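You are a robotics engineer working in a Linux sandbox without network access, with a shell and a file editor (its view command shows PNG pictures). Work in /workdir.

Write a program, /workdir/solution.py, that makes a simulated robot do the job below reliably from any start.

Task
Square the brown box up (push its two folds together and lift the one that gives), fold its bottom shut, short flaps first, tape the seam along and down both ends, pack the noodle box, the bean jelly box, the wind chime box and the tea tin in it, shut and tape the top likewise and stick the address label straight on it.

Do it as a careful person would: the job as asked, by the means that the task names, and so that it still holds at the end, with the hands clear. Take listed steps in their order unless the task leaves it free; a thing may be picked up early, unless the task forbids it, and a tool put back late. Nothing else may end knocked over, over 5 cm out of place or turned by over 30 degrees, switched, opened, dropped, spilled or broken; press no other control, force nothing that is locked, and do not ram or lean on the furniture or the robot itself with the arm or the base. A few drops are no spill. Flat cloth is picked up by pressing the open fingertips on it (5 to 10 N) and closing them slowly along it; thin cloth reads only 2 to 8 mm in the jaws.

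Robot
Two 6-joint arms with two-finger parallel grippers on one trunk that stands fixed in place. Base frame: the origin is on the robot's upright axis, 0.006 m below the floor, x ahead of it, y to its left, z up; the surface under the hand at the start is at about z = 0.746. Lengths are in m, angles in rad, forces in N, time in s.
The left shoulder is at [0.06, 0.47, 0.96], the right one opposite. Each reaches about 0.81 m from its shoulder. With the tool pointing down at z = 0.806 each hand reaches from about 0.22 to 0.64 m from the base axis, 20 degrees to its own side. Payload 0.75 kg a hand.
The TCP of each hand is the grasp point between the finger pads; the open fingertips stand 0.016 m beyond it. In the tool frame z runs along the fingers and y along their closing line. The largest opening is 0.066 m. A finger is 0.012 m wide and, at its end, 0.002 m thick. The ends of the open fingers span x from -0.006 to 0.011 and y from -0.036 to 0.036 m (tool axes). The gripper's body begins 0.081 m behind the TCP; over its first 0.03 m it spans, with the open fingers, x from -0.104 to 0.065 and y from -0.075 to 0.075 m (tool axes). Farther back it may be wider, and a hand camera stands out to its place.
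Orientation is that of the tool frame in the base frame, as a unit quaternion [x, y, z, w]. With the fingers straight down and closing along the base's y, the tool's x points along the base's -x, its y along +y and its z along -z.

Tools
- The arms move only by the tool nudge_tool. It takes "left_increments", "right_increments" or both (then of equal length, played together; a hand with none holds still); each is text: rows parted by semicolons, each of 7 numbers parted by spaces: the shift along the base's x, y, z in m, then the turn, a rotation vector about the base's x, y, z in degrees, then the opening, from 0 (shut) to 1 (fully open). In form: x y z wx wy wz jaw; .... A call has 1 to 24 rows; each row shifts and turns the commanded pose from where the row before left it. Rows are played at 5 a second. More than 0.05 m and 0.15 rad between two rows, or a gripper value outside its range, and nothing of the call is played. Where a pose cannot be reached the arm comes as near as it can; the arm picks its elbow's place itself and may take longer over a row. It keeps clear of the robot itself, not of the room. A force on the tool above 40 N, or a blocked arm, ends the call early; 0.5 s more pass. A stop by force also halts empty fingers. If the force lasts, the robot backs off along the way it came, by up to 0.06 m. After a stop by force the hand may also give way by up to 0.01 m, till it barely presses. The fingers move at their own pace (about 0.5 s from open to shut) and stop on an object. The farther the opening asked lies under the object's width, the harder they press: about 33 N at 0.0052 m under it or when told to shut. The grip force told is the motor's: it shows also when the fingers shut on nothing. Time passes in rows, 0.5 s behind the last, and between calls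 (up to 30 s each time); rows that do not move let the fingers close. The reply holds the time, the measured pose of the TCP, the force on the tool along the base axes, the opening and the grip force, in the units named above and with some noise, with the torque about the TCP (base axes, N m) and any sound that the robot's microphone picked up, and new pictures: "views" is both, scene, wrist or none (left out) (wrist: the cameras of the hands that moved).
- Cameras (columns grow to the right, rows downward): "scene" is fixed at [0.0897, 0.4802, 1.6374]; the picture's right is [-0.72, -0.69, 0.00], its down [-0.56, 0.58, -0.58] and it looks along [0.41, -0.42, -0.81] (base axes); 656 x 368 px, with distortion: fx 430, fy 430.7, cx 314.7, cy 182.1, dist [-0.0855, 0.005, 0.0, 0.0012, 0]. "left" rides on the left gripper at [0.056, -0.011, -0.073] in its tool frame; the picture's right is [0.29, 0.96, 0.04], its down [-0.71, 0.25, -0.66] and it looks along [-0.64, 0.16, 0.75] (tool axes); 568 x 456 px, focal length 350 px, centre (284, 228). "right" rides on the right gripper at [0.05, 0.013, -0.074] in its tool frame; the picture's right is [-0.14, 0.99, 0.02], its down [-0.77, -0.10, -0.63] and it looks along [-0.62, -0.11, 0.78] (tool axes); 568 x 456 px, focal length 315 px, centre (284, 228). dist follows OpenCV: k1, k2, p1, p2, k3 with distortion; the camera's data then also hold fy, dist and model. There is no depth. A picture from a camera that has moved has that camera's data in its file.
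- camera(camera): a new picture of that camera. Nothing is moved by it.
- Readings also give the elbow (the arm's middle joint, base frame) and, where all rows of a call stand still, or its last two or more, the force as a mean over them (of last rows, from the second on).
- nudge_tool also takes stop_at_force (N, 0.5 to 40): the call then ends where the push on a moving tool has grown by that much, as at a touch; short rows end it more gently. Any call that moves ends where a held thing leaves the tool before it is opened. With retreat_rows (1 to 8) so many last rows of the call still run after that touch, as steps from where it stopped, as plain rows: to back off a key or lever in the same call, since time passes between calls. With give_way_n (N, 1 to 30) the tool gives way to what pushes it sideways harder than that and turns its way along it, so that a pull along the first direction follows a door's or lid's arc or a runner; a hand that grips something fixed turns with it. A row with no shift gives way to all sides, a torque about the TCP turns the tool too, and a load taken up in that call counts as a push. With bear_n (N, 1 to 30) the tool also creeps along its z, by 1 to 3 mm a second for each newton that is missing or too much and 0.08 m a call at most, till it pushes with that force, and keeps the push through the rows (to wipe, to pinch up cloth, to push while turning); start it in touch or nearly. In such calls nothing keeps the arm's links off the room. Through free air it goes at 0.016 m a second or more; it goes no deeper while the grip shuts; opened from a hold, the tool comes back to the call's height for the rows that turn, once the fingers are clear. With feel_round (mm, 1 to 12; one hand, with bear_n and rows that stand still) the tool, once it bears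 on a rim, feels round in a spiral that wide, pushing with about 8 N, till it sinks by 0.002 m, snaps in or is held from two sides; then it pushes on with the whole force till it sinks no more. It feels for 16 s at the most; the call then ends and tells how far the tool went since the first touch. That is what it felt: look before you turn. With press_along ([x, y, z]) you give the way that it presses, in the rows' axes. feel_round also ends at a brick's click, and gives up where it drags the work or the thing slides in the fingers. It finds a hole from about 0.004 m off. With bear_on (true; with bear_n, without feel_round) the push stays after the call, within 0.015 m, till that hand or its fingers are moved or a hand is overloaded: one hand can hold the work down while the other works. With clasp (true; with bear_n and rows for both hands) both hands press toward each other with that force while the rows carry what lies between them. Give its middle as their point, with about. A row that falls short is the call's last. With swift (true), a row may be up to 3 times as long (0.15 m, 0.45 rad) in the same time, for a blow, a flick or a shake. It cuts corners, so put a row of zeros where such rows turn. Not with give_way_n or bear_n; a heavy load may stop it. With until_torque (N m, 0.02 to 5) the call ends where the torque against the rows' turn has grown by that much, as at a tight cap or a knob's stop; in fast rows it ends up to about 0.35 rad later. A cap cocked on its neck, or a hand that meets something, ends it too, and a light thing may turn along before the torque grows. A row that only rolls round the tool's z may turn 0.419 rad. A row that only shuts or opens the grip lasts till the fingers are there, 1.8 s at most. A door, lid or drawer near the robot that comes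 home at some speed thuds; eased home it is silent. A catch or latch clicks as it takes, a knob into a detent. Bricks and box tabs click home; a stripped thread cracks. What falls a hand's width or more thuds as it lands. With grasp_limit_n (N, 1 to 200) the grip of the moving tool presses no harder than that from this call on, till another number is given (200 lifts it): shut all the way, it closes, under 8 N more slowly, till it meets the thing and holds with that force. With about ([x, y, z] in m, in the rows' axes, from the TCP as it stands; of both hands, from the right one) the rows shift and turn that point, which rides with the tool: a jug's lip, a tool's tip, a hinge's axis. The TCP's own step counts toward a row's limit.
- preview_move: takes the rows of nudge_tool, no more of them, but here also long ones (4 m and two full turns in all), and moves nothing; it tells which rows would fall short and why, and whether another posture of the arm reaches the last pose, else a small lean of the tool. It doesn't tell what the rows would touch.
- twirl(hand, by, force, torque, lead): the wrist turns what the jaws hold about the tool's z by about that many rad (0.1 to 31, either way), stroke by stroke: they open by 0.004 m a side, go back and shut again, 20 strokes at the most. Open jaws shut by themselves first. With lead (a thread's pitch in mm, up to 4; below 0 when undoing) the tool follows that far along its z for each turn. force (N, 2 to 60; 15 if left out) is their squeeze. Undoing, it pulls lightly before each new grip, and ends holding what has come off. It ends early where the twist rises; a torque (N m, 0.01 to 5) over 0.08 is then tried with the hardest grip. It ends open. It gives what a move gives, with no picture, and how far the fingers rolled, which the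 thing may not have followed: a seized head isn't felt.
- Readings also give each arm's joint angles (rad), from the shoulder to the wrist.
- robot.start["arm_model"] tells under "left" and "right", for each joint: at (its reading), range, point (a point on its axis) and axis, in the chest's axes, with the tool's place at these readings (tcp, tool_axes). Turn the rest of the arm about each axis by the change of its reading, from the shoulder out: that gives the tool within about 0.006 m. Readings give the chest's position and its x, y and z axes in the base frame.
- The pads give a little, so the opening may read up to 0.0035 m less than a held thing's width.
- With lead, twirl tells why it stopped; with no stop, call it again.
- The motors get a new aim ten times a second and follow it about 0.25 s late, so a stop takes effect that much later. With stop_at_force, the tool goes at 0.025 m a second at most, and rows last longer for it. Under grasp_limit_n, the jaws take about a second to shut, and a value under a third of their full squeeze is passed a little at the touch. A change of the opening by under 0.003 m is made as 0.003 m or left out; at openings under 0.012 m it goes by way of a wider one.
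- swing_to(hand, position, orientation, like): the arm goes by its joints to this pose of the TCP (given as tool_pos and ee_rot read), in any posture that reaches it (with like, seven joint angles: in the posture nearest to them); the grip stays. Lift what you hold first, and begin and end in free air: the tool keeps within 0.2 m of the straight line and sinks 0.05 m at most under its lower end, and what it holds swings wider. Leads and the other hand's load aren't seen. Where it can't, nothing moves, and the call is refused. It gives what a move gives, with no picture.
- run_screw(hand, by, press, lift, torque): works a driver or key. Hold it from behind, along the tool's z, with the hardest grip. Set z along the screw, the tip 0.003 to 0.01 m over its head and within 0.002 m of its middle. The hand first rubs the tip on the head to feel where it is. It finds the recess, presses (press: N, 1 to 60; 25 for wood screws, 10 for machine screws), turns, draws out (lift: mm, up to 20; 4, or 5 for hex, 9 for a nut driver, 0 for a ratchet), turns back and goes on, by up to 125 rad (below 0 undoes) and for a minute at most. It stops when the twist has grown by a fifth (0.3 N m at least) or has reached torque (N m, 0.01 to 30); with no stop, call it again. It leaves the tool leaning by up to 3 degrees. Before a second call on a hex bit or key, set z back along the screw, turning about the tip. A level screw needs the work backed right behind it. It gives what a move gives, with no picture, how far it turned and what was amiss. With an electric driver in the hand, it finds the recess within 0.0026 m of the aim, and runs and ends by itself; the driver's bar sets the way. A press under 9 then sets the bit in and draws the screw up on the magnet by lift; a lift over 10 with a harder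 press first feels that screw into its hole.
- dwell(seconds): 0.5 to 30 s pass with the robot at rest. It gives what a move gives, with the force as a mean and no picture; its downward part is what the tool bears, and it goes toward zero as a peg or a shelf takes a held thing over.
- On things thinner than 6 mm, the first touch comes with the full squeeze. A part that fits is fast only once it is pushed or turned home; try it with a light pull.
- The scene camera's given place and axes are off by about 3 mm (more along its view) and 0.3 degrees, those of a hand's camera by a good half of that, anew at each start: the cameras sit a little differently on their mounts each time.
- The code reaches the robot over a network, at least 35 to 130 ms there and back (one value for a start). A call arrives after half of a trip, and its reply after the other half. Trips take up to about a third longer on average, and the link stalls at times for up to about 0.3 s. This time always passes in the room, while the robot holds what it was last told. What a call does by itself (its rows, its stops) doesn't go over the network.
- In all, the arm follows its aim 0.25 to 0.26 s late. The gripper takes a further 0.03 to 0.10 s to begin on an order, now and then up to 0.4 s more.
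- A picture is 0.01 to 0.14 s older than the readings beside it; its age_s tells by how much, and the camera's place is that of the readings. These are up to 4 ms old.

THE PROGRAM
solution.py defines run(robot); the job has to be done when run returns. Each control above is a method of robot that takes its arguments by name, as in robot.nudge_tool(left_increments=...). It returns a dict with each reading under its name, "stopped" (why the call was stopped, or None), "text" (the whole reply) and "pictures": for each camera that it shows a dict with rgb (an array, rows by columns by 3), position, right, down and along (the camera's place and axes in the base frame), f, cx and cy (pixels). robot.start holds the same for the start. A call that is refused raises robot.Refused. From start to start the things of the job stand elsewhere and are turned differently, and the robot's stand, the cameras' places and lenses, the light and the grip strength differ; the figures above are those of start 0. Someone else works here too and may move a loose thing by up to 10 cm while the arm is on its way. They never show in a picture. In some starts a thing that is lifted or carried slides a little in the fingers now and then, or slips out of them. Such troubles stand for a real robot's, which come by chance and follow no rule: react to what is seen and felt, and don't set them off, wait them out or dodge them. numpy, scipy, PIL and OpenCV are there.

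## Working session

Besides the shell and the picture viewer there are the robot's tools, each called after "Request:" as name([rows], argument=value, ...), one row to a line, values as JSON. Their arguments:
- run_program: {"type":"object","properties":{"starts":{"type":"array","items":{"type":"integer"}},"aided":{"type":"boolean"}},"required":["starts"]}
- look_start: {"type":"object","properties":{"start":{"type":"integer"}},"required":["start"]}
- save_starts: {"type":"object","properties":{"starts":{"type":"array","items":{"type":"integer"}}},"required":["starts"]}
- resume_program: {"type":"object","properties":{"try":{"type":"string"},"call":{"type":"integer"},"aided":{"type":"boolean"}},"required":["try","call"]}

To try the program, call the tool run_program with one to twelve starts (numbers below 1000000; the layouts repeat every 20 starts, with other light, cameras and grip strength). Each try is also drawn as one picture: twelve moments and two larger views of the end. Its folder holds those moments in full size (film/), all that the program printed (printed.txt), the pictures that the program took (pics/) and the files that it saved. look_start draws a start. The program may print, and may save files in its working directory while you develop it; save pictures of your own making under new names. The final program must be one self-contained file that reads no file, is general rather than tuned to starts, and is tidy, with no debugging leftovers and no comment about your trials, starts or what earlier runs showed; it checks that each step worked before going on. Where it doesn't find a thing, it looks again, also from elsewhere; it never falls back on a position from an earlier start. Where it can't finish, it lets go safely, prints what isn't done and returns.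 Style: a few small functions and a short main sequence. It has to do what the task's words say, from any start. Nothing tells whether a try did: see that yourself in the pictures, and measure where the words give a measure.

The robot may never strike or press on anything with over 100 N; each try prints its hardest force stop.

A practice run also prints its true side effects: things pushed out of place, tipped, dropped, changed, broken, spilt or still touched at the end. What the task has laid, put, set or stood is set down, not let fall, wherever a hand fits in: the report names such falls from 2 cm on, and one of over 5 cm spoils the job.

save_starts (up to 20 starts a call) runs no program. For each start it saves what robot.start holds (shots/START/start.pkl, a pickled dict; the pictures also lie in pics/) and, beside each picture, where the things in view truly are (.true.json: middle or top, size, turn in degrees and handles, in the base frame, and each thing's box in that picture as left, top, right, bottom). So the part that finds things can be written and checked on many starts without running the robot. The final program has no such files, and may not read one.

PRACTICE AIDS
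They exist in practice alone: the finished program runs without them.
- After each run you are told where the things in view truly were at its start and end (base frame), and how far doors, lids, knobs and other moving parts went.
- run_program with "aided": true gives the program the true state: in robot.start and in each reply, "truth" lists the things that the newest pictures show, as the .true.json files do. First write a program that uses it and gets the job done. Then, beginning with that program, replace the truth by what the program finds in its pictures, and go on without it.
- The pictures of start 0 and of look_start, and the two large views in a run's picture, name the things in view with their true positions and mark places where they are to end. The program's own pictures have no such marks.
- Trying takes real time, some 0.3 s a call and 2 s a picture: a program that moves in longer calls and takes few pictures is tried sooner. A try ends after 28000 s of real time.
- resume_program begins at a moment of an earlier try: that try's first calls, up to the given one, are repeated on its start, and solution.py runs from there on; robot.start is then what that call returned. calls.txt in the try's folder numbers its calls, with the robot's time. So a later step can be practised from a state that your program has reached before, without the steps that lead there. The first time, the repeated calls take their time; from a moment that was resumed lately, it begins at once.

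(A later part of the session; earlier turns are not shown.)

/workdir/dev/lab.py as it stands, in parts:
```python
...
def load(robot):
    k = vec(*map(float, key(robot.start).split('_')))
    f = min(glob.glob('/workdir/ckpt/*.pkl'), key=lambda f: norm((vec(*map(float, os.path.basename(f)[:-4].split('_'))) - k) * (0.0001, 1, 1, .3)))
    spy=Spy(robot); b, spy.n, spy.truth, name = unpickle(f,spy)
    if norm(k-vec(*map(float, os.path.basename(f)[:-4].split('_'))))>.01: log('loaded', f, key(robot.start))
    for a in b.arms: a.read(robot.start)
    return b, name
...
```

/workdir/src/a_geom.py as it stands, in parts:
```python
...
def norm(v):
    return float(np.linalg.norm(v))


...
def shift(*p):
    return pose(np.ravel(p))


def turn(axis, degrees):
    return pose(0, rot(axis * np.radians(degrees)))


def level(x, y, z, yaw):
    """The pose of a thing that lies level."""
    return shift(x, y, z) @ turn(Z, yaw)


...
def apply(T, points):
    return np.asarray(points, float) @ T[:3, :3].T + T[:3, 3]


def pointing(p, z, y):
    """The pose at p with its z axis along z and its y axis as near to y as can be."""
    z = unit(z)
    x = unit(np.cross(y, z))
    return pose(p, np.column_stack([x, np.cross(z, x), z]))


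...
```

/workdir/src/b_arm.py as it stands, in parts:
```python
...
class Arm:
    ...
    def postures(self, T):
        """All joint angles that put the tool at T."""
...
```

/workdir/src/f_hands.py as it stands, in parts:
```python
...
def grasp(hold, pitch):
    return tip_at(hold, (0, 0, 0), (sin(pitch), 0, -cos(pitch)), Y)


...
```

```bash
cd /workdir && cat tmp/q.py | head -30; cat > tmp/k.py <<'E'
import sys; sys.path.insert(0,'/workdir/dev')
from lab import *
R=Arm('right',pickle.load(open('/workdir/shots/0/start.pkl','rb')))
for h in (.186,.109):
  for spin in (0,180):
    grip=grasp(shift(-.037,-.017,.021)@turn(Z,spin),0)
    B=level(.43,-.025,.74+h-TOP,-37)
    print('h',h,'spin',spin)
    for x,z,lean in ((.131,-.06,-15),(.11,.01,-5),(0,.01,15),(-.11,.01,45),(-.131,-.06,55)):
        T=B@pointing((x,0,TOP+z),-Y,X)@turn(Z,lean)@inv(ROLLER.T)@grip
        print('  ',x,z,lean,[q.round(2) for q in R.postures(T)],round(norm(apply(T,(0,0,-HAND))-R.shoulder),3))
for yaw in (-29,10,49):
    for spin in (0,180): print(yaw,spin,[q.round(2) for q in R.postures(level(.5,-.4,.74,yaw)@grasp(shift(-.037,-.017,.021)@turn(Z,spin),0))])
E
python3 tmp/k.py
```

```text
import sys; sys.path.insert(0,'/workdir/dev')
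from lab import *
m=pickle.load(open('/workdir/ckpt/232.0_1.1663_1.5734.pkl','rb'))[0]
print(m.reply['text'])
h 0.186 spin 0
   0.131 -0.06 -15 [array([0.36, 0.48, 1.69, 2.3 , 0.81, 0.92]), array([ 0.36,  0.48,  1.69, -0.84, -0.81, -2.22])] 0.444
   0.11 0.01 -5 [array([0.46, 0.28, 1.71, 2.26, 0.62, 0.87]), array([ 0.46,  0.28,  1.71, -0.88, -0.62, -2.27])] 0.44
   0 0.01 15 [array([ 0.89,  0.14,  1.89, -0.09, -0.47,  2.96])] 0.401
   -0.11 0.01 45 [array([ 1.38,  0.31,  1.76, -2.34,  0.66, -1.47]), array([ 1.38,  0.31,  1.76,  0.8 , -0.66,  1.67])] 0.431
   -0.131 -0.06 55 [array([ 1.48,  0.54,  1.73, -2.38,  0.86, -1.52]), array([ 1.48,  0.54,  1.73,  0.76, -0.86,  1.62])] 0.436
h 0.186 spin 180
   0.131 -0.06 -15 [array([ 0.35,  0.48,  1.68,  2.28,  0.8 , -2.2 ]), array([ 0.35,  0.48,  1.68, -0.86, -0.8 ,  0.94])] 0.446
   0.11 0.01 -5 [array([ 0.46,  0.28,  1.7 ,  2.24,  0.61, -2.25]), array([ 0.46,  0.28,  1.7 , -0.91, -0.61,  0.9 ])] 0.442
   0 0.01 15 [array([ 0.89,  0.13,  1.88, -0.08, -0.45, -0.19])] 0.403
   -0.11 0.01 45 [array([ 1.39,  0.31,  1.74, -2.31,  0.66,  1.65]), array([ 1.39,  0.31,  1.74,  0.83, -0.66, -1.49])] 0.434
   -0.131 -0.06 55 [array([ 1.49,  0.54,  1.72, -2.36,  0.86,  1.6 ]), array([ 1.49,  0.54,  1.72,  0.78, -0.86, -1.54])] 0.439
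h 0.109 spin 0
   0.131 -0.06 -15 [array([0.36, 0.65, 1.72, 2.41, 0.94, 0.75]), array([ 0.36,  0.65,  1.72, -0.73, -0.94, -2.39])] 0.439
   0.11 0.01 -5 [array([0.46, 0.41, 1.81, 2.44, 0.78, 0.63]), array([ 0.46,  0.41,  1.81, -0.7 , -0.78, -2.52])] 0.42
   0 0.01 15 [array([ 0.89,  0.28,  1.99, -0.06, -0.71,  2.93])] 0.378
   -0.11 0.01 45 [array([ 1.38,  0.46,  1.83, -2.5 ,  0.83, -1.26]), array([ 1.38,  0.46,  1.83,  0.65, -0.83,  1.88])] 0.415
   -0.131 -0.06 55 [array([ 1.48,  0.72,  1.73, -2.47,  0.99, -1.37]), array([ 1.48,  0.72,  1.73,  0.68, -0.99,  1.77])] 0.437
h 0.109 spin 180
   0.131 -0.06 -15 [array([ 0.35,  0.64,  1.71,  2.4 ,  0.93, -2.38]), array([ 0.35,  0.64,  1.71, -0.74, -0.93,  0.76])] 0.44
   0.11 0.01 -5 [array([ 0.46,  0.4 ,  1.8 ,  2.43,  0.76, -2.5 ]), array([ 0.46,  0.4 ,  1.8 , -0.71, -0.76,  0.64])] 0.422
   0 0.01 15 [array([ 0.89,  0.27,  1.99, -0.06, -0.69, -0.22])] 0.379
   -0.11 0.01 45 [array([ 1.39,  0.45,  1.82, -2.48,  0.82,  1.86]), array([ 1.39,  0.45,  1.82,  0.67, -0.82, -1.28])] 0.418
   -0.131 -0.06 55 [array([ 1.49,  0.71,  1.72, -2.45,  0.99,  1.75]), array([ 1.49,  0.71,  1.72,  0.69, -0.99, -1.39])] 0.439
-29 0 [array([0.18, 0.51, 1.86, 0.  , 0.77, 0.68])]
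-29 180 [array([ 0.19,  0.5 ,  1.88,  0.  ,  0.76, -2.45])]
10 0 [array([ 0.11,  0.52,  1.84,  0.  ,  0.78, -0.06])]
10 180 []
49 0 [array([ 0.08,  0.57,  1.75,  0.  ,  0.82, -0.78])]
49 180 [array([0.07, 0.56, 1.77, 0.  , 0.81, 2.35])]
```

```bash
cd /workdir && ls && wc -l src/*.py dev/*.py && cat solution.py
```

```text
ckpt
dev
dry.sh
last.sh
logs.sh
old
pics
runs
shots
show.sh
solution.py
src
start0
tmp
  151 src/a_geom.py
  348 src/b_arm.py
  258 src/c_view.py
  121 src/d_things.py
  197 src/e_bench.py
  135 src/f_hands.py
  235 src/g_box.py
   69 src/h_tape.py
   44 dev/data.py
   49 dev/dry.py
    6 dev/dry_more.py
    8 dev/ed.py
  101 dev/lab.py
   25 dev/layouts.py
   13 dev/mont.py
   92 dev/tr.py
 1852 total
import sys; sys.path.insert(0,'/workdir/dev')
from tr import *
Arm.busy=False
def gun(b): b.hold=take_gun(b)
def back(b):
    b.go(b.left,raised(b.left.at,.04)); b.left.busy=False; b.park(b.left); put_gun(b,b.hold,b.things[GUN].T)
steps=dict(survey=Bench.survey,square=square_up,stand=lambda b:roll_box(b,on_work_spot(b,ACROSS)),short=fold_short_flaps,turn=lambda b:take_by_flaps(b,{b.right:3},on_work_spot(b,ASLANT)),
 long=fold_long_flaps,gun=gun,tape=lambda b:run_tape(b,b.hold),back=back,flip=flip)
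#TRACE.update(every=5)
run=runner(steps,'gun')
```

```bash
cd /workdir && cat src/a_geom.py src/b_arm.py
```

```text
"""Makes up a shipping box with two arms, packs it, tapes it shut and labels it.

Poses are 4 x 4 matrices in the robot's base frame. Lengths are in m, joint angles in rad and
all other angles in degrees.
"""
import itertools
from collections import namedtuple
from functools import cached_property, lru_cache

import cv2
import numpy as np
from scipy.optimize import least_squares
from scipy.spatial import cKDTree
from scipy.spatial.transform import Rotation


class Trouble(Exception):
    """A step did not work."""


# ---------------------------------------------------------------- geometry

X, Y, Z = np.eye(3)
BASE = np.eye(4)
CUBE = np.array(list(itertools.product((-0.5, 0.5), repeat=3)))
DRUM = np.array([(np.cos(a) / 2, np.sin(a) / 2, z) for z in (-0.5, 0.5) for a in np.arange(24) * np.pi / 12])


def vec(*values):
    return np.array(values, float)


def norm(v):
    return float(np.linalg.norm(v))


def unit(v):
    return np.asarray(v, float) / norm(v)


def sin(degrees):
    return np.sin(np.radians(degrees))


def cos(degrees):
    return np.cos(np.radians(degrees))


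def wrap(degrees, period=360):
    return (degrees + period / 2) % period - period / 2


def rot(rotation_vector):
    return cv2.Rodrigues(np.asarray(rotation_vector, float))[0]


def rotvec(T):
    return Rotation.from_matrix(T[:3, :3]).as_rotvec()


def pose(p, R=BASE[:3, :3]):
    T = np.eye(4)
    T[:3, :3], T[:3, 3] = R, p
    return T


def shift(*p):
    return pose(np.ravel(p))


def turn(axis, degrees):
    return pose(0, rot(axis * np.radians(degrees)))


def level(x, y, z, yaw):
    """The pose of a thing that lies level."""
    return shift(x, y, z) @ turn(Z, yaw)


def yaw_of(T):
    return float(np.degrees(np.arctan2(T[1, 0], T[0, 0])))


def inv(T):
    return pose(-T[:3, :3].T @ T[:3, 3], T[:3, :3].T)


def apply(T, points):
    return np.asarray(points, float) @ T[:3, :3].T + T[:3, 3]


def pointing(p, z, y):
    """The pose at p with its z axis along z and its y axis as near to y as can be."""
    z = unit(z)
    x = unit(np.cross(y, z))
    return pose(p, np.column_stack([x, np.cross(z, x), z]))


def blend(A, B, t):
    return pose(A[:3, 3] * (1 - t) + B[:3, 3] * t, rot(rotvec(B @ inv(A)) * t) @ A[:3, :3])


def apart(A, B):
    """Distance and angle (rad) between two poses."""
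    return vec(norm(A[:3, 3] - B[:3, 3]), np.arccos(np.clip((np.sum(A[:3, :3] * B[:3, :3]) - 1) / 2, -1, 1)))


class Block(namedtuple("Block", "T size shape", defaults=[CUBE])):
    """A cuboid or a cylinder, centred on its pose."""

    @property
    def corners(self):
        return apply(self.T, self.shape * self.size)

    @property
    def skin(self):
        return skin(self.corners) if len(self.shape) == len(CUBE) else self.corners

    def moved(self, T):
        return self._replace(T=T @ self.T)

    def gaps(self, points):
        """How far outside each of the points lies."""
        local = np.abs((points - self.T[:3, 3]) @ self.T[:3, :3]).T
        if len(self.shape) > len(CUBE):
            local[0], local[1] = np.hypot(local[0], local[1]), 0
        x, y, z = local - self.size[:, None] / 2
        return (np.sqrt(np.maximum(x, 0) ** 2 + np.maximum(y, 0) ** 2 + np.maximum(z, 0) ** 2)
                + np.minimum(np.maximum(np.maximum(x, y), z), 0))


def span(T, low, high, shape=CUBE):
    """The block between two opposite corners that are given in the frame T."""
    return Block(T @ shift(np.add(low, high) / 2), np.abs(np.subtract(high, low)), shape)


def skin(corners, spacing=0.012):
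    """Points all over the faces of a body with eight corners."""
    counts = [int(norm(corners[k] - corners[0]) / spacing) + 2 for k in (4, 2, 1)]
    grid = np.array(list(itertools.product(*(np.linspace(-1, 1, n) for n in counts))))
    grid = grid[np.abs(grid).max(1) > 0.999]
    return np.prod(0.5 + grid[:, None] * CUBE, axis=2) @ corners


def clearance(points, blocks, enough=0.03):
    """The least gap between the points and the blocks; a gap over `enough` counts as that."""
    middle = points.mean(0, keepdims=True)
    reach = np.sqrt(np.square(points - middle).sum(1).max()) + enough
    return min([enough] + [block.gaps(points).min() for block in blocks if block.gaps(middle) < reach])


# ---------------------------------------------------------------- arms

UPPER_ARM, FOREARM, HAND, CRANK = 0.3059, 0.300, 0.200, 0.1965
JOINT_LOW = vec(-3.0, -1.78, 0.06, -3.0, -1.8, -3.0)
JOINT_HIGH = vec(3.0, 1.19, 3.05, 3.0, 2.15, 3.0)
FRICTION = vec(0.0026, 0.0174, 0.007, 0.002, 0.004, 0.003)  # how far a joint trails its command
STIFFNESS = vec(110, 270, 700, 85, 140, 16)  # N m / rad
LEVER = vec(0.5, 0.5, 0.4, 0.2, 0.22, 0.12)  # about how far a joint moves the hand, m / rad
PARKED = vec(-0.1, -0.4, 1.8, 0, 1.6, 0)
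OPEN = 0.066
TIP = shift(0.003, 0, 0.016)  # midway between the fingertips, in the tool frame

Plan = namedtuple("Plan", "cost q way opening choice")


def tip_at(T, p, z, y):
    """The tool pose with the fingertips at p, the fingers along z and closing along y, all in the frame T."""
    return T @ pointing(p, z, y) @ inv(TIP)


def finger_parts(opening):
    """The corners of the two fingers in the tool frame."""
    sections = [((-0.002, 0.008), (0.0, 0.002), 0.016), ((-0.03, 0.03), (0.005, 0.031), -0.054),
                ((-0.03, 0.03), (0.0, 0.031), -0.072)]
    return [np.array([(xs[i], side * (opening / 2 + ys[j]), z) for i in (0, 1) for j in (0, 1) for xs, ys, z in ends])
            for side in (-1, 1) for ends in zip(sections, sections[1:])]


PALM = [span(BASE, low, high).corners for low, high in (
    ((-0.02, -0.075, -0.096), (0.02, 0.075, -0.072)), ((-0.035, -0.04, -0.2), (0.035, 0.04, -0.096)),
    ((0.02, -0.03, -0.11), (0.068, 0.03, -0.067)), ((-0.117, -0.027, -0.145), (-0.035, 0.027, -0.092)))]


@lru_cache(maxsize=None)
def hand_skin(opening):
    return np.vstack([skin(part, 0.011) for part in finger_parts(opening)] + [skin(part, 0.016) for part in PALM])


class Arm:
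    """Kinematics and state of one arm. Joint angles are the true ones unless named otherwise."""

    def __init__(self, name, start):
        self.name = name
        self.sign = -1.0 if name == "left" else 1.0
        self.shoulder = np.add(start["chest position"], start["arm_model"][name]["point"][1])
        tool = pose(start[name + "_tool_pos"], Rotation.from_quat(start[name + "_ee_rot"]).as_matrix())
        self.camera = inv(tool) @ camera_pose(start["pictures"][name])
        self.mount_error = BASE
        self.offset = np.zeros(6)  # true joint angles less their readings
        self.opening, self.busy = OPEN, False  # it is busy while it holds the box down
        self.carry()
        self.read(start)
        self.lose_track()

    def read(self, reply):
        self.reading = np.delete(reply[self.name + "_joint angles"], 2)
        self.width = reply[self.name + "_gripper_width"]

    def lose_track(self):
        """Guess the commanded pose from the readings, till the next swing sets it anew."""
        self.lost = True
        self.trim = np.zeros(6)  # lasting difference between reading and command
        self.lead = np.zeros(6)  # how far the command runs ahead to overcome friction
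        self.wanted = self.reading
        self.command = self.step_to(self.q)

    def carry(self, blocks=(), weight=0.0):
        """Note what the hand holds: its blocks in the tool frame, and its weight in N."""
        self.cargo, self.weight = list(blocks), weight
        self.cargo_skin = [block.skin for block in blocks]

    @property
    def q(self):
        return self.reading + self.offset

    @property
    def goal(self):
        return self.wanted + self.offset

    @property
    def at(self):
        """Where the tool is."""
        return self.fk(self.q)

    @property
    def aim(self):
        """Where the tool was last sent."""
        return self.fk(self.goal)

    def links(self, q):
        """Elbow, wrist and tool pose."""
        base = rot(Z * self.sign * q[0])
        elbow = self.shoulder + base @ vec(np.sin(q[1] + CRANK), 0, np.cos(q[1] + CRANK)) * UPPER_ARM
        fore = base @ rot(Y * (q[1] + q[2]))
        wrist = elbow + fore[:, 2] * FOREARM
        R = fore @ rot(Z * self.sign * q[3]) @ rot(Y * q[4]) @ rot(Z * self.sign * q[5])
        return elbow, wrist, pose(wrist + R[:, 2] * HAND, R)

    def fk(self, q):
        return self.links(q)[2]

    def postures(self, T):
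        """All joint angles that put the tool at T."""
        w = T[:3, 3] - T[:3, 2] * HAND - self.shoulder
        d = norm(w)
        if not 0.2 < d < UPPER_ARM + FOREARM - 0.006:
            return []
        yaw, lean = np.arctan2(w[1], w[0]), np.arctan2(np.hypot(w[0], w[1]), w[2])
        upper = lean - np.arccos((UPPER_ARM ** 2 + d * d - FOREARM ** 2) / (2 * UPPER_ARM * d)) - CRANK
        fore = lean + np.arccos((FOREARM ** 2 + d * d - UPPER_ARM ** 2) / (2 * FOREARM * d))
        M = (rot(Z * yaw) @ rot(Y * fore)).T @ T[:3, :3]
        both = [vec(self.sign * yaw, upper, fore - upper, self.sign * np.arctan2(k * M[1, 2], k * M[0, 2]),
                    k * np.arccos(np.clip(M[2, 2], -1, 1)), self.sign * np.arctan2(k * M[2, 1], -k * M[2, 0]))
                for k in (1, -1)]
        return [q for q in both if np.all((JOINT_LOW < q - self.offset) & (q - self.offset < JOINT_HIGH))]

    def ik(self, T, near):
        found = self.postures(T)
        if not found:
            raise Trouble(f"the {self.name} hand cannot reach {T[:3, 3].round(3)}")
        return min(found, key=lambda q: np.abs(q - near).sum())

    def strain(self, q):
        """How awkward a posture is: stretched out, near a straight wrist or near a stop. 1 is the most to use."""
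        stretch = norm(self.links(q)[1] - self.shoulder) + 0.009 * self.weight
        to_stop = np.minimum(q - self.offset - JOINT_LOW, JOINT_HIGH - q + self.offset).min()
        return max((stretch - 0.5) / 0.075, (0.45 - abs(q[4] - self.offset[4])) / 0.25, (0.3 - to_stop) / 0.27, 0)

    def give(self, q, force, point):
        """How far the joints give under a force at a point of the tool frame."""
        elbow, wrist, T = self.links(q)
        across = rot(Z * self.sign * q[0]) @ Y
        axes = [Z * self.sign, across, across, unit(wrist - elbow) * self.sign,
                T[:3, :3] @ rot(-Z * self.sign * q[5]) @ Y, T[:3, 2] * self.sign]
        levers = apply(T, point) - [self.shoulder, self.shoulder, elbow, wrist, wrist, wrist]
        return np.sum(np.cross(levers, force) * axes, axis=1) / STIFFNESS

    def pressing(self, T, force, point=TIP[:3, 3]):
        """The pose to aim at so that the tool, held up at T, presses with that force."""
        return next((self.fk(q + self.give(q, force, point)) for q in self.postures(T)), T)

    def sag(self, q):
        """How far the joints give under the weight of the arm and its cargo."""
        elbow, wrist, T = self.links(q)
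        out = rot(Z * self.sign * q[0]) @ X
        hand, fore = T[:3, 3] - wrist, unit(wrist - elbow)
        pitch_axis = T[:3, :3] @ rot(-Z * self.sign * q[5]) @ Y
        a, b, c = (elbow - self.shoulder) @ out, (wrist - elbow) @ out, hand @ out
        own = vec(0, 0.065 * a + 0.012 * b + 0.016 * c + 0.0065, 0.008 * (b + c) + 0.0036,
                  -0.04 * self.sign * np.cross(fore, hand)[2], -0.017 * np.cross(pitch_axis, hand)[2], 0)
        return own + (self.give(q, -self.weight * Z, self.cargo[0].T[:3, 3]) if self.weight else 0)

    def step_to(self, q):
        """Make q the goal and return the command that brings the arm there."""
        self.lead = np.clip(self.lead + 4 * (q - self.goal), -FRICTION, FRICTION)
        self.wanted = q - self.offset
        return self.fk(self.wanted + self.lead - self.sag(q) - self.trim)

    def hand_points(self, T, opening):
        """Points on the hand and its cargo."""
        return apply(T, np.vstack([hand_skin(round(opening, 3))] + self.cargo_skin))

    def limbs(self, q):
        """Upper arm and forearm as blocks."""
        elbow, wrist, _ = self.links(q)
        across = rot(Z * self.sign * q[0]) @ Y
        return [Block(pointing((a + b) / 2, b - a, across), vec(thick, 0.09, 0.35))
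                for a, b, thick in ((self.shoulder, elbow, 0.13), (elbow, wrist, 0.07))]

    def blocks(self, q):
        """The whole arm as an obstacle."""
        T = self.fk(q)
        hand = [span(T, part.min(0), part.max(0)) for part in finger_parts(self.opening) + PALM]
        return hand + self.limbs(q) + [block.moved(T) for block in self.cargo]

    def choose(self, way_of, blocks, touched=(), **ranges):
        """The best of the ways way_of(**choice), for all choices from the ranges; early values are preferred.

        A way is a list of tool poses, and one of the ranges is the opening. Only the ends of the fingers may come
        near the touched blocks. A cost over 1 tells that the way is too tight or too far off.
        """
        best = Plan(np.inf, None, [self.aim], self.opening, None)
        for ranks in sorted(itertools.product(*(range(len(values)) for values in ranges.values())), key=sum):
            if 0.02 * sum(ranks) > best.cost:
                break
            choice = {name: values[k] for (name, values), k in zip(ranges.items(), ranks)}
            way, points = way_of(**choice), hand_skin(round(choice["opening"], 3))
            cost, q = self.effort(way)
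            cost += 0.02 * sum(ranks)
            tight = 0.0
            for T in way:
                if cost + tight < best.cost:
                    room = min(clearance(self.hand_points(T, choice["opening"]), blocks),
                               clearance(apply(T, points[points[:, 2] < -0.03]), touched))
                    tight = max(tight, max(1.2 - room / 0.012, 0) ** 2)
            if cost + tight < best.cost:
                best = Plan(cost + tight, q, way, choice["opening"], choice)
        return best

    def effort(self, way):
        """How hard it is on the arm to follow a way, and the posture to begin it in."""
        options = [(np.inf, None)]
        for q in self.postures(way[0]):
            try:
                path = list(itertools.accumulate(way[1:], lambda near, T: self.ik(T, near), initial=q))
            except Trouble:
                continue
            flips = any(np.abs(b - a)[3:].max() > 1.2 + 1.5 * apart(A, B)[1]
                        for a, b, A, B in zip(path, path[1:], way, way[1:]))
            if not flips:
                options.append((0.7 * max(map(self.strain, path)) ** 3 + 0.08 * norm((q - self.goal) * LEVER), q))
        return min(options, key=lambda option: option[0])

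    def exits(self, q):
        """Short chains of postures that lead from q out into free air."""
        T = self.fk(q)
        inward = unit((self.shoulder - T[:3, 3]) * (1, 1, 0))
        chains = [[q]]
        for back, up in itertools.product((0, 0.05), (0, 0.06, 0.14, 0.24)):
            steps = [-back * T[:3, 2]] * (back > 0) + [-back * T[:3, 2] + up * (Z + inward * up)] * (up > 0)
            if steps and all(self.postures(shift(step) @ T) for step in steps):
                chains.append([q] + [self.ik(shift(step) @ T, q) for step in steps])
        chains = [chain for chain in chains if all(self.strain(k) < max(1, self.strain(q)) for k in chain[1:])]
        return chains + [chain + [vec(chain[-1][0], -0.1, 1.6, *chain[-1][3:])] for chain in chains]

    def route(self, q, blocks):
        """The shortest chain of joint moves from the present goal to q that keeps clear of the blocks."""
        def room(k):
            forearm = self.limbs(k)[1].corners
            return min(clearance(self.hand_points(self.fk(k), max(self.opening, self.width)), blocks),
                       clearance(np.vstack(np.linspace(forearm[::2], forearm[1::2], 8)), blocks) + 0.01)

        @lru_cache(maxsize=None)
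        def free(a, b):
            count = int(norm(np.subtract(a, b) * LEVER) / 0.014) + 2
            return all(room(k) > min(0.02, *(gap - 0.003 + 0.1 * norm((k - end) * LEVER) for end, gap in ends))
                       for k in np.random.default_rng(0).permutation(np.linspace(a, b, count)))

        ends = [(k, room(k)) for k in (self.goal, q)]
        chains = [out + back[::-1] for out, back in itertools.product(self.exits(self.goal), self.exits(q))]
        for chain in sorted(chains, key=lambda chain: np.linalg.norm(np.diff(chain, axis=0) * LEVER, axis=1).sum()):
            if all(free(tuple(a), tuple(b)) for a, b in zip(chain, chain[1:])):
                return chain
        raise Trouble(f"there is no clear way for the {self.name} arm")


def row_text(A, B, opening):
    return " ".join(f"{v:.6f}" for v in (*(B - A)[:3, 3], *np.degrees(rotvec(B @ inv(A))), min(opening / OPEN, 1)))


class Motion:
    """Moves both arms."""

    def __init__(self, robot):
        self.robot = robot
        self.left, self.right = self.arms = Arm("left", robot.start), Arm("right", robot.start)

    def other(self, arm):
        return self.right if arm is self.left else self.left

    def call(self, control, arms=(), **arguments):
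        """Use one of the robot's controls, which moves the given arms."""
        try:
            reply = getattr(self.robot, control)(**arguments)
        except self.robot.Refused as refusal:
            raise Trouble(f"the robot refused a move: {refusal}")
        for arm in self.arms:
            arm.read(reply)
        if reply["stopped"] or "out of reach" in reply["text"] and "grasp_limit_n" not in arguments:
            for arm in arms:
                arm.lose_track()
            raise Trouble(f"a move was cut short: {reply['stopped'] or 'out of reach'}")
        return reply

    def wait(self, seconds):
        self.call("dwell", seconds=seconds)

    def swing(self, arm, q):
        """Go to q through free air; this also makes the commanded pose known."""
        arm.command, arm.lost = arm.step_to(q), False
        self.call("swing_to", [arm], hand=arm.name, position=arm.command[:3, 3].tolist(),
                  orientation=Rotation.from_matrix(arm.command[:3, :3]).as_quat().tolist(),
                  like=np.insert(q - arm.offset, 2, 0).tolist())

    def play(self, paths, **options):
        """Follow joint paths, one for each arm that moves; the shorter path waits at its end."""
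        rows = {arm: [] for arm in paths}
        for k in range(max(map(len, paths.values()))):
            targets = {arm: arm.step_to(path[min(k, len(path) - 1)]) for arm, path in paths.items()}
            parts = max(int(max(apart(arm.command, T) / (0.048, 0.145))) + 1 for arm, T in targets.items())
            for arm, T in targets.items():
                way = [blend(arm.command, T, part / parts) for part in range(parts + 1)]
                rows[arm] += [row_text(A, B, arm.opening) for A, B in zip(way, way[1:])]
                arm.command = T
        count = len(next(iter(rows.values())))
        for chunk in np.array_split(np.arange(count), (count + 23) // 24):
            texts = {arm.name + "_increments": ";".join(rows[arm][k] for k in chunk) for arm in paths}
            self.call("nudge_tool", paths, **texts, **options)

    def move(self, ways, speed=0.1):
        """Go along straight lines through the given poses, the arms keeping in step."""
        paths = {arm: [arm.goal] for arm in ways}
        for targets in zip(*ways.values()):
            legs = {arm: (arm.fk(paths[arm][-1]), T) for arm, T in zip(ways, targets)}
            parts = max(int(max(apart(*leg) / (speed / 5, min(speed * 1.4, 0.13)))) + 1 for leg in legs.values())
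            for (arm, leg), k in itertools.product(legs.items(), range(parts)):
                paths[arm].append(arm.ik(blend(*leg, (k + 1) / parts), paths[arm][-1]))
                if np.abs(paths[arm][-1] - paths[arm][-2]).max() > 0.7:
                    raise Trouble(f"the {arm.name} wrist would flip")
        self.play({arm: path[1:] for arm, path in paths.items()})

    def go(self, arm, *way, speed=0.1):
        self.move({arm: way}, speed)

    def travel(self, arm, q, blocks):
        """Go to the posture q by a clear route."""
        blocks = blocks + self.other(arm).blocks(self.other(arm).q)
        arm.trim = arm.trim / 2
        for last_try in (False, False, True):
            chain = arm.route(q, blocks)
            pace = np.maximum(LEVER / (0.025 if arm.cargo else 0.045), 1 / 0.16)
            path = [k for a, b in zip(chain, chain[1:]) for k in np.linspace(a, b, int(norm((b - a) * pace)) + 2)[1:]]
            try:
                if arm.lost:
                    self.swing(arm, path[0])
                return self.play({arm: path})
            except Trouble:
                if last_try:
                    raise

    def settle(self, *arms):
        """In free air, take out what is left between goal and reading."""
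        for _ in range(3):
            off = [arm for arm in arms if max(apart(arm.at, arm.aim) / (0.0025, 0.02)) > 1]
            if not off:
                return
            for arm in off:
                error = arm.q - arm.goal
                arm.trim = np.clip(arm.trim + 0.6 * error, -0.04, 0.04)
                arm.lead = np.clip(arm.lead - 4 * error, -FRICTION, FRICTION)
            self.play({arm: [arm.goal] for arm in off})

    def grip(self, arms, opening, force=200):
        for arm in arms:
            arm.opening = opening
        self.play({arm: [arm.goal] * 2 for arm in arms}, grasp_limit_n=force)
```

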